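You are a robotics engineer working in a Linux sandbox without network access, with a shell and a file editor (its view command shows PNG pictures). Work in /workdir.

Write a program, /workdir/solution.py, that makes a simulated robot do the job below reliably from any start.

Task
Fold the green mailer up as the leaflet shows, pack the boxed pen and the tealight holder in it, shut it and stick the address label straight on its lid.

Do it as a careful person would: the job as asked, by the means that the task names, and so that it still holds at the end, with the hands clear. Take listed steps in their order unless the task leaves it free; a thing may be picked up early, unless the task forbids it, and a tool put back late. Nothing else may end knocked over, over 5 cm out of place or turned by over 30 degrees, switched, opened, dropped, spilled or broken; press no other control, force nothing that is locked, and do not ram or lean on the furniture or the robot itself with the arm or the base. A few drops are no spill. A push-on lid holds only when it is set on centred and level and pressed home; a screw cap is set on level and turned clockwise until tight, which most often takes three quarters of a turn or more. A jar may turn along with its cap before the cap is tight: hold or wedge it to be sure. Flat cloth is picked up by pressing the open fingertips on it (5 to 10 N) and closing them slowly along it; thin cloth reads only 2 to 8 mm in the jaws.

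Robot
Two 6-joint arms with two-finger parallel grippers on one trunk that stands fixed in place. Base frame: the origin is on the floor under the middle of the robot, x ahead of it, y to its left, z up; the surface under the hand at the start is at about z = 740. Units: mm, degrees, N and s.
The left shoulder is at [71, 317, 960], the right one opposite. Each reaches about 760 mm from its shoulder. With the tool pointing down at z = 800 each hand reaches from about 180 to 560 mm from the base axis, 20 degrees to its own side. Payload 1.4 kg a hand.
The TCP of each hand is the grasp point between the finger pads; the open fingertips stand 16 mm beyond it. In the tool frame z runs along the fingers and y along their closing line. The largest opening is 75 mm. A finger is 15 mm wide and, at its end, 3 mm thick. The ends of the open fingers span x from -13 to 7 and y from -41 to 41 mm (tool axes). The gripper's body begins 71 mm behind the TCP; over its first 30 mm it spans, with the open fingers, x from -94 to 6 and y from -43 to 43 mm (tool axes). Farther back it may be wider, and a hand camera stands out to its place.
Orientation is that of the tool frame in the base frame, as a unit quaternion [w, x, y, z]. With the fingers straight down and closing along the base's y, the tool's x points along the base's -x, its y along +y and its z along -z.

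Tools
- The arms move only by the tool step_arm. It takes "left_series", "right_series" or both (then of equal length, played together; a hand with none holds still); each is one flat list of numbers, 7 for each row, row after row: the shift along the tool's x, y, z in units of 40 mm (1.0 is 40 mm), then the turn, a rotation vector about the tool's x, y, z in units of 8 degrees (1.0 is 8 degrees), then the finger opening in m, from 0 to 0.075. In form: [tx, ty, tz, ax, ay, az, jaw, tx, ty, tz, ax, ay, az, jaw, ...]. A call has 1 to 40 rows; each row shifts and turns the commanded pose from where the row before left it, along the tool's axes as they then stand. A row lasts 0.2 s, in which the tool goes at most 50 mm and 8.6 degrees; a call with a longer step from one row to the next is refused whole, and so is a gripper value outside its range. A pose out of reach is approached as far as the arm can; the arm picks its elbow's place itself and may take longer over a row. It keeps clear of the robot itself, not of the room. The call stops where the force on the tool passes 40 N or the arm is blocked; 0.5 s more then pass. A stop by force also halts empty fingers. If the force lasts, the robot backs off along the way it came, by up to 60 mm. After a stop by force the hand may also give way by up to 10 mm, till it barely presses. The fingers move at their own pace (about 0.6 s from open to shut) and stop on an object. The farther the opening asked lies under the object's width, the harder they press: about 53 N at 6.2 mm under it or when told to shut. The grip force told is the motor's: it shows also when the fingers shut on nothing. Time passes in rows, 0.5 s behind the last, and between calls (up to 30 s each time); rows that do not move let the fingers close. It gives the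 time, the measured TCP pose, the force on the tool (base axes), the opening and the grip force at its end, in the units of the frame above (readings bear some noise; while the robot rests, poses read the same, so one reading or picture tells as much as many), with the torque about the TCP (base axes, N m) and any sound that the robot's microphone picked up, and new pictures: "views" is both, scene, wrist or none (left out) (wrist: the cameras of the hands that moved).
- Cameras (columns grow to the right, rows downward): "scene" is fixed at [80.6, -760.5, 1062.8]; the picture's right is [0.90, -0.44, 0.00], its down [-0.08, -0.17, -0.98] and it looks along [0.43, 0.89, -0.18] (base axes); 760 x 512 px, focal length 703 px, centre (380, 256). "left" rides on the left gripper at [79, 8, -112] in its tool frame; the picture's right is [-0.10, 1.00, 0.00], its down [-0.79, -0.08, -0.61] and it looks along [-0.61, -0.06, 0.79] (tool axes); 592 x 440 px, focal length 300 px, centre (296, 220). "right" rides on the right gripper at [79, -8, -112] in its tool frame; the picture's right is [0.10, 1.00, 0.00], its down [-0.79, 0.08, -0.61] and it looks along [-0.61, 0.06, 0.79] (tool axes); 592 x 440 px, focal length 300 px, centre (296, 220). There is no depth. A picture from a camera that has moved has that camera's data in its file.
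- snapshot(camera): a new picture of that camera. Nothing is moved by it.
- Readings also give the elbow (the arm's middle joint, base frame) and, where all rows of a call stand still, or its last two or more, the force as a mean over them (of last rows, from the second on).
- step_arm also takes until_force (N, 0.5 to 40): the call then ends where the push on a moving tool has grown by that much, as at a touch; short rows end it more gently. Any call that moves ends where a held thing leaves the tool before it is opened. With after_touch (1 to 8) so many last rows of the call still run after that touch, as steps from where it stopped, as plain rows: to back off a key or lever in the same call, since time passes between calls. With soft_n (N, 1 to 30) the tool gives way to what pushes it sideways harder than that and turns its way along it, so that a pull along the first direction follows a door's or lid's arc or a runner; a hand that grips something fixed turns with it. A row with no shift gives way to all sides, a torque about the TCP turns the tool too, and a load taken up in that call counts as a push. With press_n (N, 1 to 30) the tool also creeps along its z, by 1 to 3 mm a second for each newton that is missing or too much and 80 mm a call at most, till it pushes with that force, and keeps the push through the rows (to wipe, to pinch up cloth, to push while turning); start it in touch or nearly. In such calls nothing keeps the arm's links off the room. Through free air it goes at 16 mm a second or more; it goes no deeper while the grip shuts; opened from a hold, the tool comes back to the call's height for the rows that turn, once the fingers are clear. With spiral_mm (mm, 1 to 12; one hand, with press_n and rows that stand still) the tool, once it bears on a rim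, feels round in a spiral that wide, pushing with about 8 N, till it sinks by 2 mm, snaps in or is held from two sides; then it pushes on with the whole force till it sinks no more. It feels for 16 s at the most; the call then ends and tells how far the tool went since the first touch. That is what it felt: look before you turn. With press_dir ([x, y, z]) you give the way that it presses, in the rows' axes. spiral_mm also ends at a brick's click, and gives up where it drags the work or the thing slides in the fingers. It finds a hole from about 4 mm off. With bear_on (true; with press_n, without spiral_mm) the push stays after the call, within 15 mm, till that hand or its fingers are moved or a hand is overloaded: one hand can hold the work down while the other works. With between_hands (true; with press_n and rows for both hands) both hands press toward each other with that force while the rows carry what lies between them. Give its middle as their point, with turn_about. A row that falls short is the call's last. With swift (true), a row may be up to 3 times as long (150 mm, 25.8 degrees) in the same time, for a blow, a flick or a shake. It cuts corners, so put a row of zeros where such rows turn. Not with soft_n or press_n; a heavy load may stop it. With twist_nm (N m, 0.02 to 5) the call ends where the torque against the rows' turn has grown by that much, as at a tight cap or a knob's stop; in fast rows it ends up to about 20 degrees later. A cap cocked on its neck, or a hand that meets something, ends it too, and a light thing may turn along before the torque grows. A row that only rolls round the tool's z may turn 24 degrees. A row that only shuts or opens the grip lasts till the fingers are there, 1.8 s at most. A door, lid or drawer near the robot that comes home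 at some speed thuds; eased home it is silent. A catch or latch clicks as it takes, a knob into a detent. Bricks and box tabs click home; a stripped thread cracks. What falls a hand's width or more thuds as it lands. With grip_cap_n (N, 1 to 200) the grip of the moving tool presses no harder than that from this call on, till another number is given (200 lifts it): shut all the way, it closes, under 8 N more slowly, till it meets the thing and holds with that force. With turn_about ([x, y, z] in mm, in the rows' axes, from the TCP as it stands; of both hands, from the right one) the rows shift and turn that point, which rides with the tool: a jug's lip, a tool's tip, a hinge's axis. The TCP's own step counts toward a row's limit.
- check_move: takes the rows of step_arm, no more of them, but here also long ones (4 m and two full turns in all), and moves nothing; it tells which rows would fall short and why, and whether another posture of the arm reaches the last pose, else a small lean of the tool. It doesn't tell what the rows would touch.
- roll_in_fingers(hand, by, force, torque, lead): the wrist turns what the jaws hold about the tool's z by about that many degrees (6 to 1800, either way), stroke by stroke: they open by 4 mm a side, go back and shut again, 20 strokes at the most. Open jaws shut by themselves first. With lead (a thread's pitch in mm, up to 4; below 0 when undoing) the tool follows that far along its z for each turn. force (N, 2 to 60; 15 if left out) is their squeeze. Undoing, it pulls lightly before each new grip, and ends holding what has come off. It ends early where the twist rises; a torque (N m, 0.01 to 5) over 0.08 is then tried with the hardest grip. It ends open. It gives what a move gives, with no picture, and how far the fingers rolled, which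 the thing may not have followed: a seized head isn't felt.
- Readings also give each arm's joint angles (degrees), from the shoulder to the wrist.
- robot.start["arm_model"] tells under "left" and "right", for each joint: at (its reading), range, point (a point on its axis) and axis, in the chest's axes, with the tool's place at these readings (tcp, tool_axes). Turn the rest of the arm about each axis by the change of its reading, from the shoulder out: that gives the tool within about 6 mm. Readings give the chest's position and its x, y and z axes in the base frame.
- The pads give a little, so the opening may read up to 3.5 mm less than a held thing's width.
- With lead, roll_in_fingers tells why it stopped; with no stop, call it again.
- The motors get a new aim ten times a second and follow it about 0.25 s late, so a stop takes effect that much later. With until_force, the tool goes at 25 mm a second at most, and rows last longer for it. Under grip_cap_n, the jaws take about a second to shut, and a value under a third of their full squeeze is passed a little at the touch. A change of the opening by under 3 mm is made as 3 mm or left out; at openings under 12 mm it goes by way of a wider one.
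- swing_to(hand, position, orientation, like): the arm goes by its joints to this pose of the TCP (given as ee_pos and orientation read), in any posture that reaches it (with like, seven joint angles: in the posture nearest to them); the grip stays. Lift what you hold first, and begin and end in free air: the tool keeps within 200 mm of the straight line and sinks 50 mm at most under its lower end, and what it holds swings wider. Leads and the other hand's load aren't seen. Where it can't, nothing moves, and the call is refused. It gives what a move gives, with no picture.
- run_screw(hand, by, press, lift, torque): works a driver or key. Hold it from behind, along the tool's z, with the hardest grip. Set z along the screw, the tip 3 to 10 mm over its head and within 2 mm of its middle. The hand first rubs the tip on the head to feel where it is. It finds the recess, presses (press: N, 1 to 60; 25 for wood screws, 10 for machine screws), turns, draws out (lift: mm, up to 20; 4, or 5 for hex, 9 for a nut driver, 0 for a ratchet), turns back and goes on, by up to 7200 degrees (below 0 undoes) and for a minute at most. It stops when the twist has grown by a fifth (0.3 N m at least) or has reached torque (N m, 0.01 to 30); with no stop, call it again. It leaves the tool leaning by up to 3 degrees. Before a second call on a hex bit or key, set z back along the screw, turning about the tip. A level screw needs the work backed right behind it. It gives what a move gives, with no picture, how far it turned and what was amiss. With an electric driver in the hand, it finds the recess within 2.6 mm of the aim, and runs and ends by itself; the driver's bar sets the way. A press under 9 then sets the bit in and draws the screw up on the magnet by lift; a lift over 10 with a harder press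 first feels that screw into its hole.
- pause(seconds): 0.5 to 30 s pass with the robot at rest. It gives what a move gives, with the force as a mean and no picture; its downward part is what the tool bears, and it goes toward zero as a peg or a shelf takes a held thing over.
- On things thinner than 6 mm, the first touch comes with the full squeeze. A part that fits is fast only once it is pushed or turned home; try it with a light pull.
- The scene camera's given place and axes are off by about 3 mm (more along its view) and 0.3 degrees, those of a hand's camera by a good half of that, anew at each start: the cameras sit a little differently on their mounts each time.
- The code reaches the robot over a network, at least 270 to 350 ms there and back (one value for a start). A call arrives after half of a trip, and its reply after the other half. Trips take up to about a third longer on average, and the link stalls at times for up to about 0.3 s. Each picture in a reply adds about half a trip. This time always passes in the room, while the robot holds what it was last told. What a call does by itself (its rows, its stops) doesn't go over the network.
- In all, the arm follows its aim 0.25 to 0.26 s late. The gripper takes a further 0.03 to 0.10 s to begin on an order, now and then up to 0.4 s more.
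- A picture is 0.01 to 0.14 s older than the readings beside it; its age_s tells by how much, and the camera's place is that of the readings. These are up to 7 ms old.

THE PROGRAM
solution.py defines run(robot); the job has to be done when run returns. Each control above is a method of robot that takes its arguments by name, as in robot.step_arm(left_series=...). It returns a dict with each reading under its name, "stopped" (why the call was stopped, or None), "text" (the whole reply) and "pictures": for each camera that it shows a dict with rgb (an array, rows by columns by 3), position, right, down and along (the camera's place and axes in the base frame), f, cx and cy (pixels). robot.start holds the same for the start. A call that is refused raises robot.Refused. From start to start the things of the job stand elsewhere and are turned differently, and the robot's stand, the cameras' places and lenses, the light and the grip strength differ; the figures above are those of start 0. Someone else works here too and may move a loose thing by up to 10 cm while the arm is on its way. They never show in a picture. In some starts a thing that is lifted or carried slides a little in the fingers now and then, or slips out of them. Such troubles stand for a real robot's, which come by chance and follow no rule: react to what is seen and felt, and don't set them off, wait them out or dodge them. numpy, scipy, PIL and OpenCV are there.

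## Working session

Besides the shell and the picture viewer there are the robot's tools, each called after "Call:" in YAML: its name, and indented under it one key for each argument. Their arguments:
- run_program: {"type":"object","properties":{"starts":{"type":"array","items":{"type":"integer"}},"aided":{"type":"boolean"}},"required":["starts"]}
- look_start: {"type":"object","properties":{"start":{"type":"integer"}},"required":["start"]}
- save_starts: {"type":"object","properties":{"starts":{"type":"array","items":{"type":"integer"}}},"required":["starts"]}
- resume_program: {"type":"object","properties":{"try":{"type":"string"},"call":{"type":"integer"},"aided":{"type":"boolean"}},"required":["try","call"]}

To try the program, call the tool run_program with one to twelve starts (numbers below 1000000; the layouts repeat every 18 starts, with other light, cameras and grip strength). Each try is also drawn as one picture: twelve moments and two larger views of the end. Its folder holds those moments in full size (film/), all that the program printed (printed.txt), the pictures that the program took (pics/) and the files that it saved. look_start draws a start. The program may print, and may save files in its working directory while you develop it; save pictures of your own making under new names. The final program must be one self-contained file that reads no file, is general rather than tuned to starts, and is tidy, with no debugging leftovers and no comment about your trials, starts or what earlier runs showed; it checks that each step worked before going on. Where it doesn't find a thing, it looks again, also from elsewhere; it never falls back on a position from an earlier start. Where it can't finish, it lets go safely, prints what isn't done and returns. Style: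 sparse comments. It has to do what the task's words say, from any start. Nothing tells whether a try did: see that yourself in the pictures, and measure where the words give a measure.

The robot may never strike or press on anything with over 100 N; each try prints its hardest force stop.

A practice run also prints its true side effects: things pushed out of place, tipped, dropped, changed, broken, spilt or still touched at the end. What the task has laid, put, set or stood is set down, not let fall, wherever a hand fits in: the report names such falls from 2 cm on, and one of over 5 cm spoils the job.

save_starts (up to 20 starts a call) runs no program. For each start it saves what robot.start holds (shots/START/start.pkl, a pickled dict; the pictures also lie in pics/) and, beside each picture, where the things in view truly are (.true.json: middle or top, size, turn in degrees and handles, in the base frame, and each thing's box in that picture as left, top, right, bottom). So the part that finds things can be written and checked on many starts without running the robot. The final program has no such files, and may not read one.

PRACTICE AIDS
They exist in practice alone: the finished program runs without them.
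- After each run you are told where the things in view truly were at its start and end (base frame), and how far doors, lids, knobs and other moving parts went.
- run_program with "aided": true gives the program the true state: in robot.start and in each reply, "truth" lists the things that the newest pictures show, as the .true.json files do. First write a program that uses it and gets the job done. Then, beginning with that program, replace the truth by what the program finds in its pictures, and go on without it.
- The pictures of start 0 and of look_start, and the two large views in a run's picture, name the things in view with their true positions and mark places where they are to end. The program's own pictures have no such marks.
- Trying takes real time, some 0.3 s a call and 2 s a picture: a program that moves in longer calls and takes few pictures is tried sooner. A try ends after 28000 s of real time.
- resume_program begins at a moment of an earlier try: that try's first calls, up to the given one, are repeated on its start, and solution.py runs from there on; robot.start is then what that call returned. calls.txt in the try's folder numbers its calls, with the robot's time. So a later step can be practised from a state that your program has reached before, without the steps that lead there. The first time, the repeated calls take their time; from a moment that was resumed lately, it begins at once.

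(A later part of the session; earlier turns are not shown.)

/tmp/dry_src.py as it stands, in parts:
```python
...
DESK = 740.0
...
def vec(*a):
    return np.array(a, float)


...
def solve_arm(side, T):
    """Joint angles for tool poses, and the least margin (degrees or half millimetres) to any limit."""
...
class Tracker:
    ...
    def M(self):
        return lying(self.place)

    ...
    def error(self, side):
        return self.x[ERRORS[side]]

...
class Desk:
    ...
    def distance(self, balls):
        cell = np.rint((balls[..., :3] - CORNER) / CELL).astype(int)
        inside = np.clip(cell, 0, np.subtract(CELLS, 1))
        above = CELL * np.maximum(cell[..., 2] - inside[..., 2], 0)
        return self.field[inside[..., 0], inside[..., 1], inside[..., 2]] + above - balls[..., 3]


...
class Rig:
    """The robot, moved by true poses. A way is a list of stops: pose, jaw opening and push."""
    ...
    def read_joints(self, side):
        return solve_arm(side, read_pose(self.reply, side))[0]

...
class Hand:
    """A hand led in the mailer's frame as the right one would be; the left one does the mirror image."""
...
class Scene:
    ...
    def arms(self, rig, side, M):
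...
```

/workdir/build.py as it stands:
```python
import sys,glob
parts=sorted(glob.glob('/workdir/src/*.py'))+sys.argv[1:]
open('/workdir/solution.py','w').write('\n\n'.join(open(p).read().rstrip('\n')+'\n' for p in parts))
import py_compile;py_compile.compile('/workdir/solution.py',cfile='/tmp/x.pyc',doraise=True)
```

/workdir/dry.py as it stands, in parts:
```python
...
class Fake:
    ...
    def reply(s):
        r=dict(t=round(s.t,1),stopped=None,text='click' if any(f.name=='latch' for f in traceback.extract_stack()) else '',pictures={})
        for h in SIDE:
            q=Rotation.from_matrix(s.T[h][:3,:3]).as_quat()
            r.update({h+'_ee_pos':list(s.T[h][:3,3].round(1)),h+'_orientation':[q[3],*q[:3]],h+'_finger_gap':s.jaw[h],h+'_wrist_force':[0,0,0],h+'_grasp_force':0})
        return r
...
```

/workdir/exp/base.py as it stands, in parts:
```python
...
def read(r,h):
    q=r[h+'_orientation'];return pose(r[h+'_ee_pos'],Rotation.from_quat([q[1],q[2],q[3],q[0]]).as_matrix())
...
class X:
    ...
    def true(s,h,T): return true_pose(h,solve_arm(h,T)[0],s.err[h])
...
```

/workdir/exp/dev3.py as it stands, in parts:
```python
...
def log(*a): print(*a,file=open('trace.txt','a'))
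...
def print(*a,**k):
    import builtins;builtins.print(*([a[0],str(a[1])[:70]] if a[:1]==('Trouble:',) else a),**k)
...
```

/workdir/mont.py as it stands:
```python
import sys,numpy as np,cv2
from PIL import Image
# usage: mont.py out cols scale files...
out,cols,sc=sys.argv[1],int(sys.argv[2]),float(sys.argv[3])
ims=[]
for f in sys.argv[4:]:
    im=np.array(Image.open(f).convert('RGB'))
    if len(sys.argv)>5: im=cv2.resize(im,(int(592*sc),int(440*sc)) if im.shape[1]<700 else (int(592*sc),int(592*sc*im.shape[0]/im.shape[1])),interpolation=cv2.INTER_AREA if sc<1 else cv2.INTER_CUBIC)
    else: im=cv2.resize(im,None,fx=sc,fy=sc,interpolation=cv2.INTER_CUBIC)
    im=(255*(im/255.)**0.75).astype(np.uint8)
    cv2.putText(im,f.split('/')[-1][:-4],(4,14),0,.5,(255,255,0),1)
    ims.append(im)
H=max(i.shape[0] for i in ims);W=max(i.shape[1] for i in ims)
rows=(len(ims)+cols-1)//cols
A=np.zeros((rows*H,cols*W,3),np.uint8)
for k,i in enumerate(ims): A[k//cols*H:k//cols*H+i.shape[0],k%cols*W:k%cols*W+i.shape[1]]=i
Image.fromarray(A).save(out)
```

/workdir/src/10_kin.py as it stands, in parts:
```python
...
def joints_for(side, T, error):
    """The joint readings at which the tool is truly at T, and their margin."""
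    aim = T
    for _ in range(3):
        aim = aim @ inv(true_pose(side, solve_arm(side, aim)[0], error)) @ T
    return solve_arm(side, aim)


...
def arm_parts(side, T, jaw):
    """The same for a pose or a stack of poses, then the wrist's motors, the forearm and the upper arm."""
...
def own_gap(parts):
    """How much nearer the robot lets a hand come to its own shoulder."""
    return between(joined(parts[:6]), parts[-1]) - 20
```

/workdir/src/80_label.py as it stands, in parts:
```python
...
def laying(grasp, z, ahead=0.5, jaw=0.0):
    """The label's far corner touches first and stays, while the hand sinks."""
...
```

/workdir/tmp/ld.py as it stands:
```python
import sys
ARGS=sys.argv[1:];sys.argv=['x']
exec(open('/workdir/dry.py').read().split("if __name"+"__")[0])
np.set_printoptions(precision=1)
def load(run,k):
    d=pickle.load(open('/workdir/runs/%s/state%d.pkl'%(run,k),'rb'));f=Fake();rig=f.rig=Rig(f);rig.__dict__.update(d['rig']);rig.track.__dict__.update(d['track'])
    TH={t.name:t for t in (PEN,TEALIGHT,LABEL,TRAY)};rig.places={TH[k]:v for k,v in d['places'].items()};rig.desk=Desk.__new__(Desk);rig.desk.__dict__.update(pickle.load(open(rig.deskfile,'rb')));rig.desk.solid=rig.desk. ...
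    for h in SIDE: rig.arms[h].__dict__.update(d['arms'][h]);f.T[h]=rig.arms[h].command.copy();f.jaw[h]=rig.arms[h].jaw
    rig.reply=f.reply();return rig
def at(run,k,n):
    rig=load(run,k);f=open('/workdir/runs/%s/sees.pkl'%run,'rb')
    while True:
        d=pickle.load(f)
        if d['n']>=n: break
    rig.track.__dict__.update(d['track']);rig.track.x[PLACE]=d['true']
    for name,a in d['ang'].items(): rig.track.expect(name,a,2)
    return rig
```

```bash
cd /workdir; grep -v "see " runs/107_start226/trace.txt | cut -c1-170 | head -40; ls runs/107_start226/pics | grep png | tr '\n' ' '
```

```text
resume 1053.2_[ off 3.5
316 take_label:2361 R e 0,-1,-2 F 0,1,-1 g36 dM -2,-4,0  lab(365,-228,75 y-23 t0)
   on_feeder True [ 239.8 -358.  -107.5] [0. 0. 0.] true [244.0, -358.0, 815.0] -106.0
317 take_label:2367 R e -2,-1,-1 F 0,0,2 g36 dM -2,-4,0  lab(365,-228,75 y-23 t0)
318 settle:1068 R e -2,-1,-1 F 3,2,-1 g36 dM -2,-4,0 
319 settle:1068 R e 0,0,-1 F 2,2,-1 g36 dM -2,-4,0 
320 settle:1068 R e 0,0,0 F 1,0,-1 g36 dM -2,-4,0 
321 take_label:2369 R e 3,0,1 F 5,-2,-3 g36 dM -2,-4,0  lab(365,-228,75 y-23 t0)
322 take_label:2376 R e 1,-3,5 F 0,0,2 g0 dM -2,-4,0  lab(365,-230,80 y-22 t16)
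323 take_label:2376 R e 0,0,-1 F 0,0,-2 g0 dM -2,-4,0  lab(364,-224,159 y-62 t63)
   on_feeder False [ 239.8 -358.  -107.5] [0. 0. 0.] true [248.0, -357.0, 899.0] -145.0
324 stick_label:2410 R e 1,2,-1 F 0,-2,0 g0 dM -2,-4,0  lab(15,3,136 y-22 t35)
325 approach:1382 L e 0,-1,2 F -3,-3,-1 g0 dM -2,-4,0 
326 stick_label:2413 R e 1,1,-1 F 1,0,0 g0 dM -1,-3,0  lab(16,2,126 y-22 t35)
327 settle:1068 R e 0,0,0 F 0,-2,0 g0 dM -1,-3,0 
   grasp [ 18.4 -40.2 105. ] [ 28.  -35.5 119.5] [105.  62.   9.]
329 stick_label:2413 R e 0,0,-1 F 0,-4,0 g0 dM -1,-3,0  lab(15,-4,125 y-7 t34)
   grasp [ 28.  -35.5 119.5] [ 27.  -34.7 118.5] [105.  62.   9.]
331 stick_label:2416 R e -1,0,-1 F 1,4,-1 g0 dM -1,-3,0  lab(13,-3,120 y-8 t34)
332 stick_label:2419 R e -1,1,1 F 0,-3,1 g0 dM -1,-3,0  lab(16,2,77 y1 t8)
333 stick_label:2421 L e 0,1,0 F 1,2,1 g0 dM -1,-3,0  lab(16,2,77 y1 t8)
334 stick_label:2422 L e -1,-2,4 F -3,-3,9 g0 dM -1,-3,0  lab(16,2,77 y0 t8)
335 stick_label:2423 R e -4,12,-4 F -2,-10,2 g14 dM -1,-3,0  lab(23,6,71 y-8 t4)
336 stick_label:2424 L e 0,0,0 F 0,0,-2 g0 dM -1,-3,0  lab(23,6,70 y-8 t2)
337 park:1128 R e -1,3,0 F 1,2,1 g14 dM -1,-5,0 
338 approach:1382 L e -2,-1,-3 F -2,-4,0 g60 dM -1,-5,0 
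339 label:2444 L e 0,0,2 F -1,0,0 g0 dM -2,-4,0  lab(23,6,70 y-8 t2)
340 label:2446 L e 0,-2,-1 F 2,5,-2 g0 dM -2,-4,0  lab(23,5,70 y-8 t2)
342 label:2446 L e 1,0,0 F 3,4,-1 g0 dM -2,-4,0  lab(23,5,70 y-8 t2)
344 label:2446 L e 0,1,2 F 7,6,-1 g0 dM -3,-4,0  lab(22,6,70 y-8 t2)
345 label:2447 L e 1,-1,1 F 2,3,0 g0 dM -3,-4,0  lab(22,6,70 y-8 t2)
== stick on the label done: call 345 t 1147
346 park:1128 L e 0,4,2 F 0,4,1 g0 dM -3,-4,0 
== clear the hands done: call 346 t 1150
365_left.png 366_right.png 366_scene.png 367_right.png 367_scene.png 371_right.png 371_scene.png 372_right.png 372_scene.png 373_right.png 375_left.png 375_scene.png 378_left.png 380_left.png 388_left.png 388_scene.png 
```

```bash
cd /workdir && for s in 102_start118 103_start136 105_start208 106_start224 105_start199 106_start211; do echo $s; grep -A4 "grasp" runs/$s/trace.txt | tail -3 | cut -c1-120;  grep "stick_label" runs/$s/trace.txt | tail -3 | cut -c1-120 | tail -2; done; rm -f /tmp/m.png; P=runs/107_start226/pics; python3 mont.py /tmp/m.png 3 0.85 $P/367_right.png $P/371_right.png $P/372_right.png $P/373_right.png $P/380_left.png $P/388_left.png
```

```text
102_start118
272 settle:1064 R e -3,11,-6 F -1,-4,-1 g0 dM 1,-2,0 
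273 settle:1064 R e -2,8,-8 F -2,-13,-2 g0 dM 1,-2,0 
274 settle:1064 R e -2,6,-8 F -2,-8,-4 g0 dM 1,-2,0 
278 stick_label:2339 R e -18,28,-4 F -6,-13,1 g14 dM 6,-1,2  lab(19,3,71 y3 t2)
279 stick_label:2340 L e -3,2,-3 F 5,6,-2 g0 dM 6,-1,2  lab(19,3,71 y3 t2)
103_start136
238 settle:1070 R e 0,-1,0 F 0,4,-1 g0 dM -2,-1,0 
239 stick_label:2348 R e -1,1,1 F 0,0,0 g0 dM -2,-1,0  lab(14,2,77 y4 t8)
240 stick_label:2350 L e 2,2,-2 F 1,2,1 g0 dM -2,-1,0  lab(14,2,77 y4 t9)
242 stick_label:2352 R e -5,11,-3 F -1,-8,1 g14 dM -1,-1,0  lab(19,2,71 y3 t2)
243 stick_label:2353 L e 1,1,1 F -1,-1,-2 g0 dM -1,-1,0  lab(19,2,71 y3 t2)
105_start208
258 stick_label:2368 R e -1,1,2 F 1,-1,1 g0 dM 1,-6,-1  lab(17,2,78 y3 t10)
259 stick_label:2370 L e 2,-1,-1 F 3,3,2 g0 dM 1,-6,-1  lab(17,2,78 y3 t10)
260 stick_label:2371 L e 0,0,1 F -6,-5,6 g0 dM 1,-6,-1  lab(17,2,78 y3 t8)
261 stick_label:2372 R e 0,1,0 F -1,-4,2 g14 dM 1,-6,-1  lab(20,2,70 y3 t2)
262 stick_label:2373 L e 0,1,1 F 1,2,0 g0 dM 1,-6,-1  lab(20,2,70 y3 t2)
106_start224
236 settle:1064 R e -1,-1,-2 F 0,8,-1 g0 dM -4,3,0 
237 settle:1064 R e 1,-1,-3 F 0,0,-1 g0 dM -4,3,0 
238 settle:1064 R e 0,1,0 F 0,-2,0 g0 dM -4,3,0 
242 stick_label:2407 R e 0,2,3 F -2,-3,1 g14 dM -4,3,0  lab(20,2,73 y0 t7)
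243 stick_label:2408 L e -1,1,1 F 0,0,-2 g0 dM -4,3,0  lab(20,2,70 y0 t2)
105_start199
267 settle:1070 R e 0,-2,-4 F 0,-8,0 g0 dM 2,-3,0 
268 settle:1070 R e 1,0,-2 F 0,-2,0 g0 dM 2,-3,0 
269 settle:1070 R e 0,0,-1 F 0,-1,-1 g0 dM 2,-3,0 
273 stick_label:2372 R e -1,2,1 F 0,0,1 g14 dM 2,-3,0  lab(20,4,71 y2 t3)
274 stick_label:2373 L e -1,1,1 F -1,-2,-1 g0 dM 2,-3,0  lab(20,4,70 y2 t2)
106_start211
301 stick_label:2403 R e 0,0,-1 F 0,0,1 g0 dM -4,2,0  lab(17,1,77 y-1 t10)
302 stick_label:2405 L e 2,-3,-3 F 3,5,0 g0 dM -4,2,0  lab(17,1,77 y-1 t10)
303 stick_label:2406 L e -2,-5,-1 F -4,-3,7 g0 dM -4,2,0  lab(17,1,77 y-1 t16)
304 stick_label:2407 R e -2,-1,2 F 0,-1,0 g14 dM -4,2,0  lab(18,1,72 y0 t4)
305 stick_label:2408 L e 1,0,2 F 5,7,0 g0 dM -4,2,0  lab(19,1,70 y0 t2)
```

View /tmp/m.png

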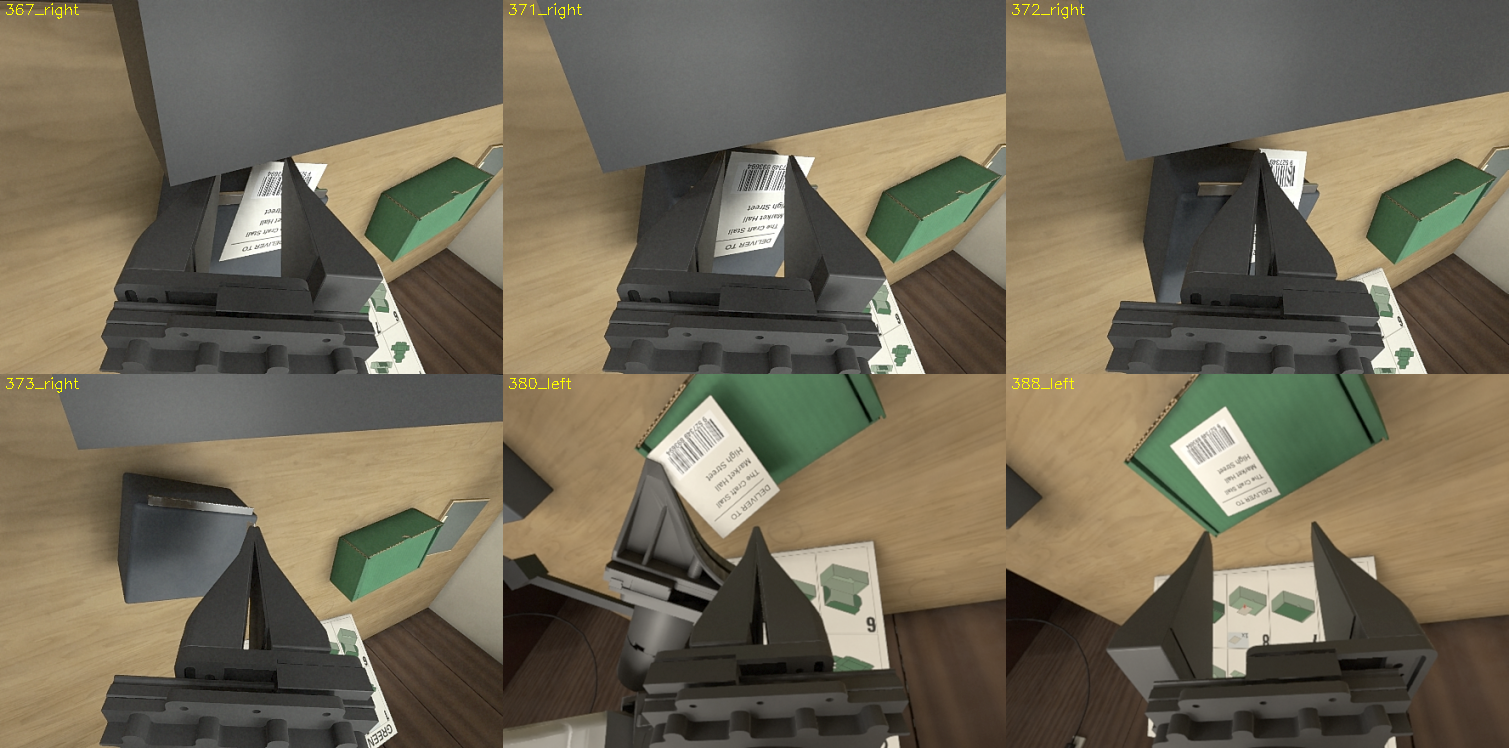

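```bash
cd /workdir && grep -n "LIMITS =" -B3 -A3 src/10_kin.py; cat > tmp/plab3.py <<'E'
exec(open('/workdir/tmp/ld.py').read())
rig=load('106_start226',8);print(rig.track.place)
for g in ((27,-35,118.5),(27,-35,105),(16,-40,90)):
  for at in ((65,),(8,),(7,-16),(7,-40)):
    T=rig.track.M@laying(vec(*g),*at)[0];q,m=joints_for('right',T,rig.track.error('right'))
    print(g,at,q,'%.0f'%m,'own %.0f'%own_gap(arm_parts('right',T,0)),'desk',[round(float((p[...,2]-p[...,3]).min()-DESK)) for p in arm_parts('right',T,0)])
print(rig.track.error('right'))
E
python3 tmp/plab3.py; python3 - <<'E'
import pickle
d=pickle.load(open('/workdir/shots/10/start.pkl','rb'))
for j in d['arm_model']['right']['joints'] if 'joints' in d['arm_model']['right'] else d['arm_model']['right']: print(j)
E
sed -n 325,337p runs/107_start226/calls.txt
```

```text
5-SHOULDER_Z = 960.0
6-UPPER, FORE, FORE_BEND = 264.0, np.hypot(245.0, 60.0), atan2d(60.0, 245.0)
7-WRIST_TO_TCP = vec(44.0, 0.0, 166.3)
8:LIMITS = np.array([[-140, 140], [-88, 118], [14, 175], [-88, 88], [-88, 88], [-118, 118]], float)
9-
10-
11-def arm_base(side):
[424.6  29.5 -83.1]
(27, -35, 118.5) (65,) [22.7 55.9 61.5 72.1 58.8 16.2] 16 own 89 desk [135, 132, 142, 170, 193, 183, 176, 188, 193, 267, 104]
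(27, -35, 118.5) (8,) [21.3 62.3 62.8 66.6 58.4 18.8] 20 own 110 desk [78, 75, 85, 113, 136, 126, 117, 129, 136, 209, 104]
(27, -35, 118.5) (7, -16) [19.3 64.5 59.  71.  57.7 22.2] 17 own 100 desk [77, 74, 84, 112, 135, 125, 113, 126, 135, 207, 104]
(27, -35, 118.5) (7, -40) [16.5 68.  52.4 77.9 56.7 26.8] 10 own 81 desk [77, 74, 84, 112, 135, 125, 108, 123, 135, 205, 104]
(27, -35, 105) (65,) [21.3 42.3 86.  42.3 60.  -6.1] 28 own 143 desk [135, 132, 142, 170, 193, 183, 198, 204, 193, 269, 104]
(27, -35, 105) (8,) [19.6 49.2 88.  36.2 60.1 -2.8] 28 own 161 desk [78, 75, 85, 113, 136, 126, 139, 145, 136, 212, 104]
(27, -35, 105) (7, -16) [17.4 50.3 86.2 40.5 60.   1.4] 28 own 157 desk [77, 74, 84, 112, 135, 125, 134, 141, 135, 211, 104]
(27, -35, 105) (7, -40) [14.2 51.9 83.2 47.1 59.7  7.4] 28 own 150 desk [77, 74, 84, 112, 135, 125, 128, 137, 135, 211, 104]
(16, -40, 90) (65,) [ 21.9  30.1 108.8   8.7  55.8 -33.3] 32 own 169 desk [135, 132, 142, 170, 193, 183, 217, 223, 193, 262, 104]
(16, -40, 90) (8,) [ 20.5  38.  111.9  -0.2  56.4 -31. ] 32 own 182 desk [78, 75, 85, 113, 136, 126, 159, 165, 136, 206, 104]
(16, -40, 90) (7, -16) [ 18.1  37.8 112.    3.   57.4 -27.2] 31 own 177 desk [77, 74, 84, 112, 135, 125, 155, 161, 135, 206, 104]
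(16, -40, 90) (7, -40) [ 14.6  37.7 111.6   8.6  58.5 -21.1] 29 own 169 desk [77, 74, 84, 112, 135, 125, 151, 157, 135, 208, 104]
[-0.3 -0.2 -0.6  5.6 -1.1  1.8  0.   0.   0.2  0.5  1.2 -0.  -0.2 -0.1  2.7 -0.   0.3 -0.1 17.9  5.5 -3.7 -0.3 -0.4 -0.1]
at
range
point
axis
slides
tcp
tool_axes
325 1085.6 s step_arm
326 1087.5 s step_arm
327 1088.6 s step_arm
328 1089.0 s snapshot
329 1090.9 s step_arm
330 1091.3 s snapshot
331 1092.7 s step_arm
332 1096.8 s step_arm
333 1098.4 s step_arm
334 1102.8 s step_arm
335 1106.7 s step_arm
336 1108.5 s step_arm
337 1111.6 s step_arm
```

```bash
cd /workdir && rm -f /tmp/m.png; ls runs/107_start226/film; P=runs/107_start226/pics; python3 mont.py /tmp/m.png 2 1 $P/375_scene.png $P/375_left.png; cat >> tmp/plab3.py <<'E'
for at in ((65,),(8,),(7,-16),(7,-40)):
    T=rig.track.M@laying(vec(27,-35,118.5),*at)[0]
    print(at,[(round(float(rig.desk.distance(p).min())),np.round(p[np.argmax(p[:,0]+p[:,3])]).tolist()) for p in arm_parts('right',T,0)])
E
python3 tmp/plab3.py | tail -4; grep -o "folding leaflet[^;]*;\|leaflet[^;]*;" runs/106_start226/*.txt | head -3;  python3 - <<'E'
import json,glob
for f in glob.glob('/workdir/shots/10/pics/*.true.json'):
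    j=json.load(open(f));j=j if isinstance(j,list) else j.get('things',j)
    for t in j:
        if 'mailer' not in t['name']: print({k:v for k,v in t.items() if k!='box'})
E
```

```text
00_0s.png
01_40s.png
02_92s.png
03_149s.png
04_228s.png
05_354s.png
06_451s.png
07_646s.png
08_892s.png
09_1060s.png
10_1071s.png
11_1150s.png
(65,) [(186, [504.0, -17.0, 919.0, 0.0]), (179, [511.0, -28.0, 900.0, 0.0]), (162, [514.0, -47.0, 893.0, 11.0]), (160, [511.0, -121.0, 976.0, 33.0]), (209, [465.0, -104.0, 949.0, 7.0]), (199, [379.0, -154.0, 940.0, 17.0]), (102, [571.0, -88.0, 952.0, 36.0]), (125, [551.0, -96.0, 958.0, 30.0]), (162, [525.0, -107.0, 1043.0, 38.0]), (179, [525.0, -107.0, 1043.0, 36.0]), (-28, [295.0, -203.0, 1082.0, 46.0])]
(8,) [(170, [511.0, -28.0, 862.0, 0.0]), (156, [517.0, -38.0, 843.0, 0.0]), (131, [520.0, -58.0, 836.0, 11.0]), (132, [517.0, -131.0, 919.0, 33.0]), (180, [472.0, -114.0, 892.0, 7.0]), (170, [386.0, -165.0, 883.0, 17.0]), (71, [578.0, -100.0, 893.0, 36.0]), (96, [558.0, -108.0, 899.0, 30.0]), (125, [534.0, -117.0, 985.0, 38.0]), (140, [534.0, -117.0, 985.0, 36.0]), (-28, [308.0, -204.0, 1056.0, 46.0])]
(7, -16) [(155, [520.0, -42.0, 861.0, 0.0]), (141, [526.0, -52.0, 842.0, 0.0]), (122, [529.0, -72.0, 835.0, 11.0]), (118, [526.0, -145.0, 918.0, 33.0]), (167, [481.0, -128.0, 891.0, 7.0]), (157, [395.0, -179.0, 882.0, 17.0]), (58, [586.0, -117.0, 889.0, 36.0]), (83, [567.0, -124.0, 896.0, 30.0]), (118, [546.0, -131.0, 983.0, 38.0]), (125, [546.0, -131.0, 983.0, 36.0]), (-28, [315.0, -211.0, 1044.0, 46.0])]
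(7, -40) [(140, [533.0, -62.0, 861.0, 0.0]), (126, [539.0, -73.0, 842.0, 0.0]), (106, [542.0, -92.0, 835.0, 11.0]), (93, [539.0, -166.0, 918.0, 33.0]), (154, [494.0, -148.0, 891.0, 7.0]), (145, [408.0, -199.0, 882.0, 17.0]), (38, [598.0, -141.0, 884.0, 36.0]), (64, [579.0, -146.0, 893.0, 30.0]), (95, [564.0, -151.0, 981.0, 38.0]), (105, [564.0, -151.0, 981.0, 36.0]), (-28, [325.0, -222.0, 1022.0, 46.0])]
{'name': 'boxed pen', 'centre': [465.0, 404.0, 758.0], 'size': [135.0, 40.0, 19.0], 'yaw': -6.0, 'tilt': 0, 'foot_top_z': [749.0, 768.0]}
{'name': 'tealight holder', 'centre': [472.0, 312.0, 759.0], 'size': [56.0, 56.0, 20.0], 'yaw': -8.0, 'tilt': 0, 'foot_top_z': [749.0, 769.0]}
{'name': 'address label', 'centre': [244.0, -358.0, 815.0], 'size': [64.0, 86.0, 0.0], 'yaw': -105.0, 'tilt': 0, 'foot_top_z': [814.0, 816.0]}
{'name': 'boxed pen', 'centre': [465.0, 404.0, 758.0], 'size': [135.0, 40.0, 19.0], 'yaw': -6.0, 'tilt': 0, 'foot_top_z': [749.0, 768.0]}
{'name': 'tealight holder', 'centre': [472.0, 312.0, 759.0], 'size': [56.0, 56.0, 20.0], 'yaw': -8.0, 'tilt': 0, 'foot_top_z': [749.0, 769.0]}
{'name': 'address label', 'centre': [244.0, -358.0, 815.0], 'size': [64.0, 86.0, 0.0], 'yaw': -105.0, 'tilt': 0, 'foot_top_z': [814.0, 816.0]}
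{'name': 'boxed pen', 'centre': [465.0, 404.0, 758.0], 'size': [135.0, 40.0, 19.0], 'yaw': -6.0, 'tilt': 0, 'foot_top_z': [749.0, 768.0]}
{'name': 'tealight holder', 'centre': [472.0, 312.0, 759.0], 'size': [56.0, 56.0, 20.0], 'yaw': -8.0, 'tilt': 0, 'foot_top_z': [749.0, 769.0]}
{'name': 'address label', 'centre': [244.0, -358.0, 815.0], 'size': [64.0, 86.0, 0.0], 'yaw': -105.0, 'tilt': 0, 'foot_top_z': [814.0, 816.0]}
```

View /tmp/m.png

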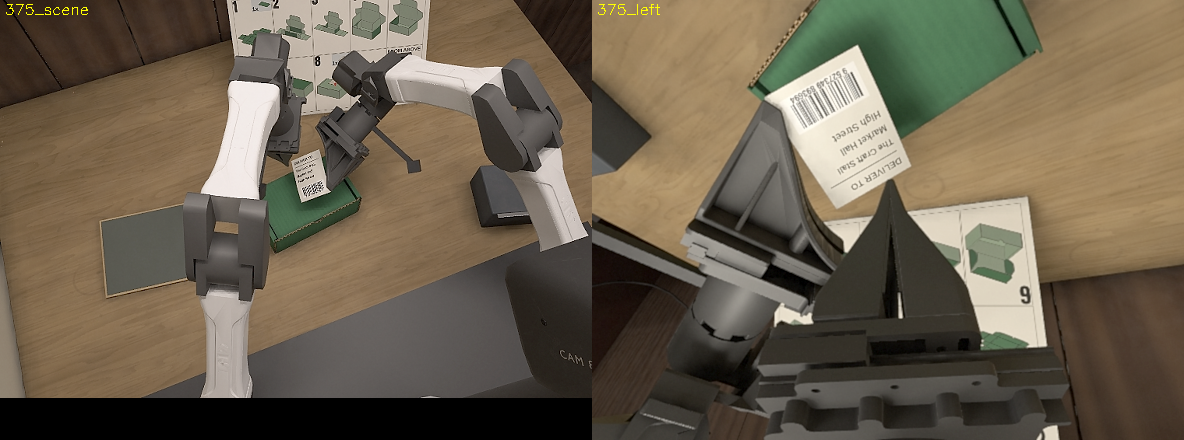

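```bash
cd /workdir && cat > tmp/lf.py <<'E'
exec(open('/workdir/tmp/ld.py').read())
import json
j=json.load(open('/workdir/runs/106_start226/pics/345_scene.json'));print({k:v for k,v in j.items() if k!='rgb'})
def hit(px,py,z):
    d=np.array(j['along'])+np.array(j['right'])*(px-j['cx'])/j['f']+np.array(j['down'])*(py-j['cy'])/j['f'];p=np.array(j['position']);return p+d*(z-p[2])/d[2]
print(hit(313,156,740),hit(542,131,740))
rig=load('106_start226',8)
for z in (760,800,850,890,950):
    print(z,[min([x for x in range(500,760,5) if rig.desk.distance(np.array([[x,y,z,0.]]))[0]<0] or [0]) for y in range(-240,200,30)])
E
python3 tmp/lf.py; grep -n "def arm_parts" -A26 src/10_kin.py; grep -n "def hand_parts" -B14 -A16 src/10_kin.py
```

```text
{'position': [2.3, 211.8, 1773.8], 'right': [-0.3664, -0.9304, 0.0], 'down': [-0.8427, 0.3319, -0.4238], 'along': [0.3943, -0.1553, -0.9057], 'f': 681.7, 'cx': 380.0, 'cy': 256.0, 'age_s': 0.097}
[681.2  73.9 740. ] [ 578.8 -334.1  740. ]
760 [610, 625, 630, 635, 640, 645, 660, 670, 680, 680, 685, 0, 0, 0, 0]
800 [630, 640, 645, 655, 660, 665, 680, 690, 695, 680, 715, 0, 0, 0, 0]
850 [655, 665, 670, 680, 685, 690, 700, 715, 720, 680, 0, 0, 0, 0, 0]
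890 [670, 685, 690, 695, 700, 705, 720, 730, 740, 755, 0, 0, 0, 0, 0]
950 [695, 705, 715, 720, 725, 730, 745, 755, 0, 0, 0, 0, 0, 0, 0]
125:def arm_parts(side, T, jaw):
126-    """The same for a pose or a stack of poses, then the wrist's motors, the forearm and the upper arm."""
127-    q = solve_arm(side, T)[0]
128-
129-    def toward(angle):
130-        return np.stack([sind(angle) * cosd(q[..., 0]), sind(angle) * sind(q[..., 0]), cosd(angle)], -1)
131-
132-    slope, pitch = q[..., 1] + q[..., 2], q[..., 1:4].sum(-1) - 180
133-    wrist, shoulder = T[..., :3, 3] - T[..., :3, :3] @ WRIST_TO_TCP, arm_base(side) + 20 * toward(0 * pitch + 90)
134-    bend, elbow = wrist + 74 * toward(pitch), shoulder + UPPER * toward(q[..., 1])
135-    near, far = wrist + 50 * toward(pitch + 90), wrist + 72 * toward(pitch + 90)
136-    return [moved(T, part) for part in hand_parts(side, round(jaw))] + [
137-        rod(near, far, 36), rod(near, bend, 30), rod(wrist, bend, 38),
138-        rod(bend, elbow + 40 * toward(slope) + 60 * toward(slope - 90), 36),
139-        joined([rod(elbow, shoulder, 46), rod(shoulder - 35 * UP, shoulder - 70 * UP, 46)])]
140-
141-
142-def joined(parts):
143-    return np.concatenate(parts, -2)
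144-
145-
146-def own_gap(parts):
147-    """How much nearer the robot lets a hand come to its own shoulder."""
148-    return between(joined(parts[:6]), parts[-1]) - 20
100-
101-def moved(T, balls):
102-    P = balls[..., :3] @ np.swapaxes(T[..., :3, :3], -1, -2) + T[..., None, :3, 3]
103-    return np.concatenate([P, np.broadcast_to(balls[..., 3:], P.shape[:-1] + (1,))], -1)
104-
105-
106-def between(A, B):
107-    """The least gap between two sets of balls."""
108-    P, Q = A[..., :3], B[..., :3]
109-    squares = (P * P).sum(-1)[..., None] + (Q * Q).sum(-1)[..., None, :] - 2 * P @ np.swapaxes(Q, -1, -2)
110-    return (np.sqrt(np.abs(squares)) - A[..., 3:] - B[..., None, :, 3]).min((-1, -2))
111-
112-
113-@functools.lru_cache(None)
114:def hand_parts(side, jaw):
115-    """Fingers, body, wrist, boom and camera as rows of balls (x, y, z, radius) in the tool frame."""
116-    fingers = [finger_points(jaw, sign) for sign in (1, -1)]
117-    body = grid(np.linspace(-86, -4, 6), np.linspace(-38, 38, 6), [-80])
118-    body = np.vstack([body, grid([-72, -16], [-34, 34], [-102])])
119-    camera = (85, 8 * SIDE[side], -120)
120-    return [np.c_[f, np.zeros(len(f))] for f in fingers] + [
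121-        np.c_[body, np.full(len(body), 11.0)], rod((-44, 0, -112), (-44, 0, -175), 33),
122-        rod((-15, 2 * SIDE[side], -128), camera, 7), rod(camera, camera, 17)]
123-
124-
125-def arm_parts(side, T, jaw):
126-    """The same for a pose or a stack of poses, then the wrist's motors, the forearm and the upper arm."""
127-    q = solve_arm(side, T)[0]
128-
129-    def toward(angle):
130-        return np.stack([sind(angle) * cosd(q[..., 0]), sind(angle) * sind(q[..., 0]), cosd(angle)], -1)
```

```bash
cd /workdir && cat >> exp/dev3.py <<'E'
_pl2=Rig.play
def play2(rig,steps,*a,**k):
    try: _pl2(rig,steps,*a,**k)
    finally:
        if 'right' in steps and rig.slant is None and rig.labelling:
            arm=rig.arms['right'];log('      q',arm.joints,'read-q',rig.read_joints('right')-arm.joints,'cmd-q',solve_arm('right',arm.command)[0]-arm.joints,'T',rig.reply['right_wrist_torque'],rig.reply['right_joint angles'])
Rig.play=play2
_hm=Hand.move
def hmove(h,way,speed=12.0,places=None,**o):
    if h.side=='right' and len(way)==7 and way[-1][1]==14:
        for w in (way[:3],way[3:4],way[4:5],way[5:6],way[6:]): _hm(h,w,speed,views='both')
    else: _hm(h,way,speed,places,**o)
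Hand.move=hmove
E
python3 build.py exp/dev3.py
```

```text
(no output)
```

Call:
resume_program:
  try: "106_start226"
  call: 315
  aided: true

```text
start 226: the program ran to its end; ended at 1163 s after 42 calls; force stops 0; side effects: none; picture: runs/108_start226/film.png
truly, at the start (base frame, mm): green mailer middle [293.0, -54.0, 741.0], turned -74.0 degrees; boxed pen middle [465.0, 404.0, 758.0], turned -6.0 degrees; green mailer inside top [296.0, -53.0, 743.0], turned -74.0 degrees; tealight holder middle [472.0, 312.0, 759.0], turned -8.0 degrees; address label middle [244.0, -358.0, 815.0], turned -105.0 degrees; green mailer left inner wall middle [235.0, 146.0, 741.0], turned to 0.0 degrees (shut 90.0, open 0.0); green mailer left wall top middle [245.0, 110.0, 741.0], turned to 0.0 degrees (shut 90.0, open 0.0); green mailer front wall middle [203.0, -80.0, 741.0], turned to 0.0 degrees (shut 90.0, open 0.0); green mailer left outer wall middle [256.0, 74.0, 741.0], turned to -0.0 degrees (shut 90.0, open 0.0); green mailer left back ear middle [348.0, 88.0, 741.0], turned to 0.0 degrees (shut 90.0, open 0.0); green mailer right front ear middle [237.0, -196.0, 741.0], turned to -0.0 degrees (shut 90.0, open 0.0); green mailer right outer wall middle [329.0, -182.0, 741.0], turned to -0.0 degrees (shut 90.0, open 0.0); green mailer back wall middle [383.0, -28.0, 741.0], turned to -0.0 degrees (shut 90.0, open 0.0); green mailer right wall top middle [340.0, -218.0, 741.0], turned to 0.0 degrees (shut 90.0, open 0.0); green mailer right back ear middle [415.0, -145.0, 741.0], turned to 0.0 degrees (shut 90.0, open 0.0); green mailer left lid wing middle [440.0, 105.0, 741.0], turned to 0.0 degrees (shut 90.0, open 0.0)
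truly, at the end (base frame, mm): green mailer middle [425.0, 32.0, 741.0], turned -83.0 degrees; address label middle [434.0, 9.0, 810.0], turned -88.0 degrees; label feeder middle [283.0, -370.0, 777.0], turned -106.0 degrees; order board middle [458.0, 354.0, 744.0], turned -8.0 degrees; green mailer left wall top middle [413.0, 126.0, 811.0], turned to 80.9 degrees (shut 90.0, open 0.0); green mailer left outer wall middle [413.0, 129.0, 776.0], turned to 89.7 degrees (shut 90.0, open 0.0); green mailer left inner wall middle [414.0, 122.0, 778.0], turned to 98.4 degrees (shut 90.0, open 0.0); green mailer left lid wing middle [416.0, 112.0, 783.0], turned to 103.1 degrees (shut 90.0, open 0.0); green mailer right wall top middle [437.0, -63.0, 811.0], turned to 81.6 degrees (shut 90.0, open 0.0); green mailer right front ear middle [405.0, -67.0, 775.0], turned to 89.5 degrees (shut 90.0, open 0.0); green mailer right outer wall middle [438.0, -66.0, 776.0], turned to 89.7 degrees (shut 90.0, open 0.0); green mailer right inner wall middle [437.0, -59.0, 778.0], turned to 97.7 degrees (shut 90.0, open 0.0); green mailer lid middle [426.0, 32.0, 808.0], turned to 91.2 degrees (shut 90.0, open 0.0); green mailer front wall middle [366.0, 24.0, 776.0], turned to 89.3 degrees (shut 90.0, open 0.0); green mailer tuck flap middle [369.0, 25.0, 775.0], turned to 88.4 degrees (shut 90.0, open 0.0); green mailer back wall middle [483.0, 39.0, 776.0], turned to 91.1 degrees (shut 90.0, open 0.0)
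truly, parts that move: green mailer left inner wall turns from 90 (shut) to 0 (open) degrees: 0 at the start, 0 to 98.6 on the way, 98.4 at the end; green mailer left wall top turns from 90 (shut) to 0 (open) degrees: 0 at the start, 0 to 80.9 on the way, 80.9 at the end; green mailer front wall turns from 90 (shut) to 0 (open) degrees: 0 at the start, 0 to 89.4 on the way, 89.3 at the end; green mailer left outer wall turns from 90 (shut) to 0 (open) degrees: -0 at the start, -0 to 89.7 on the way, 89.7 at the end; green mailer left back ear turns from 90 (shut) to 0 (open) degrees: 0 at the start, 0 to 0 on the way, 0 at the end; green mailer right front ear turns from 90 (shut) to 0 (open) degrees: -0 at the start, -0 to 89.5 on the way, 89.5 at the end; green mailer right outer wall turns from 90 (shut) to 0 (open) degrees: -0 at the start, -0 to 89.7 on the way, 89.7 at the end; green mailer back wall turns from 90 (shut) to 0 (open) degrees: -0 at the start, -0 to 91.1 on the way, 91.1 at the end
Not done well: the label is 7 degrees askew
calls 356 357
```

```bash
cd /workdir; grep -v "see " runs/108_start226/trace.txt | sed -n 10,60p | cut -c1-230; ls runs/108_start226/pics | grep png | tr '\n' ' '
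```

```text
      q [-48.4  10.6 135.4  49.9  20.4  47.8] read-q [ 0.1  0.3  0.1 -0.1  0.1 -0.1] cmd-q [ 0.1 -0.1 -0.2  0.1  0.2  0.1] T [0.0, 0.01, -0.03] [-48.4, 10.8, 0.0, 135.6, 49.7, 69.5, -47.6]
320 play2:2641 R e 0,1,0 F 3,0,-1 g36 dM -2,-4,0 
      q [-48.4  10.6 135.4  49.9  20.4  47.8] read-q [ 0.2  0.2 -0.2  0.1  0.1  0.1] cmd-q [ 0.1 -0.3 -0.3  0.2  0.1  0.2] T [0.02, 0.06, 0.02] [-48.2, 10.8, 0.0, 135.3, 50.0, 69.5, -47.9]
321 play2:2641 R e 3,0,1 F 3,-2,0 g36 dM -2,-4,0 
      q [-43.5   8.1 138.3  47.9  22.1  42.8] read-q [-0.1 -0.5 -0.3  0.1 -0.5  0.1] cmd-q [ 0.1 -0.8 -0.2  0.1  0.1  0. ] T [0.09, -0.02, 0.03] [-43.6, 7.5, 0.0, 138.1, 48.0, 68.4, -42.9]
322 play2:2641 R e -2,-4,4 F 0,0,2 g0 dM -2,-4,0 
323 play2:2641 R e 1,1,0 F 0,-1,-1 g0 dM -2,-4,0 
   on_feeder False [ 239.8 -358.  -107.5] [0. 0. 0.] true [249.0, -357.0, 899.0] -143.0
324 play2:2641 R e 0,2,-1 F 1,1,1 g0 dM -2,-4,0 
325 play2:2641 L e 2,-1,1 F 5,8,3 g0 dM -2,-4,0 
326 play2:2641 R e 1,1,-2 F -1,-1,1 g0 dM -1,-3,0 
327 play2:2641 R e 0,-1,-1 F 0,-2,0 g0 dM -1,-3,0 
328 play2:2641 R e 0,1,0 F 0,-5,0 g0 dM -1,-3,0 
329 play2:2641 R e -1,1,-1 F 1,2,0 g0 dM -1,-3,0 
   grasp [ 18.4 -40.2 105. ] [ 27.7 -34.2 118. ] [105.  62.   9.]
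331 play2:2641 R e -1,-1,-1 F 0,-7,-1 g0 dM -1,-3,0 
332 play2:2641 R e 0,1,-1 F -1,3,-2 g0 dM -1,-3,0 
333 play2:2641 R e 0,0,-1 F 0,0,0 g0 dM -1,-3,0 
   grasp [ 27.7 -34.2 118. ] [ 27.7 -34.5 117.5] [105.  62.   9.]
335 play2:2641 R e 0,-1,-1 F 0,4,0 g0 dM -1,-3,0 
336 play2:2641 R e 0,-2,-2 F 1,-1,0 g0 dM -1,-3,0 
337 play2:2641 R e -1,0,3 F 0,4,1 g0 dM -1,-3,0 
338 play2:2641 R e -1,1,1 F -1,9,-1 g0 dM -1,-3,0 
339 play2:2641 R e 0,2,3 F -1,-4,0 g0 dM -1,-3,0 
      q [21.  61.6 64.1 65.3 58.5 18.1] read-q [-0.2  0.2 -0.7  0.6  0.5  0.1] cmd-q [-0.3  0.3 -0.2 -0.2  0.1  0.2] T [0.03, 0.05, 0.0] [20.8, 61.7, 0.0, 63.5, 65.9, 31.1, -18.1]
340 play2:2641 L e 1,1,0 F 3,2,1 g0 dM -1,-3,0 
341 play2:2641 L e -2,-2,4 F 1,2,9 g0 dM -1,-3,0 
342 play2:2641 R e 0,1,1 F 0,3,0 g14 dM -1,-4,0 
      q [21.  61.2 63.9 65.9 58.5 18.1] read-q [-0.2  0.2 -0.4  0.2  0.5 -0.2] cmd-q [-0.3 -0.4 -0.2  0.2  0.1  0.2] T [0.02, 0.07, -0.03] [20.8, 61.6, 0.0, 63.3, 66.4, 31.0, -18.0]
343 play2:2641 R e 0,2,1 F 0,-4,0 g14 dM -1,-4,0 
      q [19.9 62.2 62.1 68.3 58.2 19.9] read-q [-0.3  0.1 -0.2  0.2  0.6  0.2] cmd-q [-0.3  0.3 -0.2  0.2  0.1  0.2] T [0.06, -0.02, 0.0] [19.7, 62.3, 0.0, 62.0, 68.2, 31.3, -20.0]
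344 play2:2641 R e 0,1,1 F -1,-8,2 g14 dM -1,-4,0 
      q [19.  63.2 60.3 70.5 57.9 21.5] read-q [-0.2  0.2 -0.4  0.3  0.4  0.1] cmd-q [-0.3  0.3 -0.2  0.2  0.1  0.2] T [0.05, -0.03, -0.01] [18.7, 63.3, 0.0, 60.0, 70.6, 31.7, -21.6]
345 play2:2641 R e 1,2,2 F -1,6,-2 g14 dM -1,-4,0 
      q [17.6 64.8 57.3 73.8 57.4 23.9] read-q [-0.3  0.3 -0.8  0.7  0.6  0.5] cmd-q [-0.3  0.3 -0.2  0.2  0.   0.2] T [0.03, 0.03, -0.07] [17.2, 65.1, 0.0, 56.7, 74.3, 32.1, -24.3]
346 play2:2641 R e -1,1,1 F 0,5,-1 g14 dM -1,-4,0 
      q [16.1 66.6 54.  77.3 56.8 26.2] read-q [ 0.   0.2 -0.4  0.3  0.5  0.2] cmd-q [-0.2  0.3 -0.2  0.2  0.   0.2] T [0.06, -0.01, -0.02] [16.2, 66.8, 0.0, 53.5, 77.6, 32.7, -26.4]
347 play2:2641 L e -1,0,-1 F 0,-2,-1 g0 dM -1,-4,0 
348 play2:2641 R e -1,1,-3 F 1,2,1 g14 dM -1,-4,0 
      q [ -9.8  -9.4 117.8  57.1   6.6  27.8] read-q [ 0.5  0.2  0.4 -0.5 -0.2 -0.1] cmd-q [-0.2 -0.3  0.3 -0.2 -0.2  0.2] T [0.06, 0.05, 0.04] [-9.3, -9.2, 0.0, 118.3, 56.5, 83.6, -27.7]
349 play2:2641 L e -1,-2,-2 F -1,-2,-2 g60 dM -1,-4,0 
350 play2:2641 L e -1,1,-2 F -3,-4,0 g0 dM -2,-4,0 
351 play2:2641 L e 0,-1,-1 F -3,-3,0 g0 dM -2,-3,0 
353 play2:2641 L e 2,-1,0 F -3,-3,-2 g0 dM -3,-3,0 
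355 play2:2641 L e 1,1,2 F 2,2,-1 g0 dM -3,-3,0 
356 play2:2641 L e -1,1,1 F -5,-6,-2 g0 dM -3,-3,0 
== stick on the label done: call 356 t 1160
357 play2:2641 L e -1,3,1 F 0,1,1 g0 dM -3,-3,0 
== clear the hands done: call 357 t 1163
366_left.png 367_right.png 367_scene.png 368_right.png 368_scene.png 372_right.png 372_scene.png 373_right.png 373_scene.png 374_right.png 376_left.png 376_scene.png 381_left.png 385_left.png 393_right.png 393_scene.png 394_right.png 394_scene.png 395_right.png 395_scene.png 396_right.png 396_scene.png 397_right.png 397_scene.png 400_left.png 400_scene.png 
```

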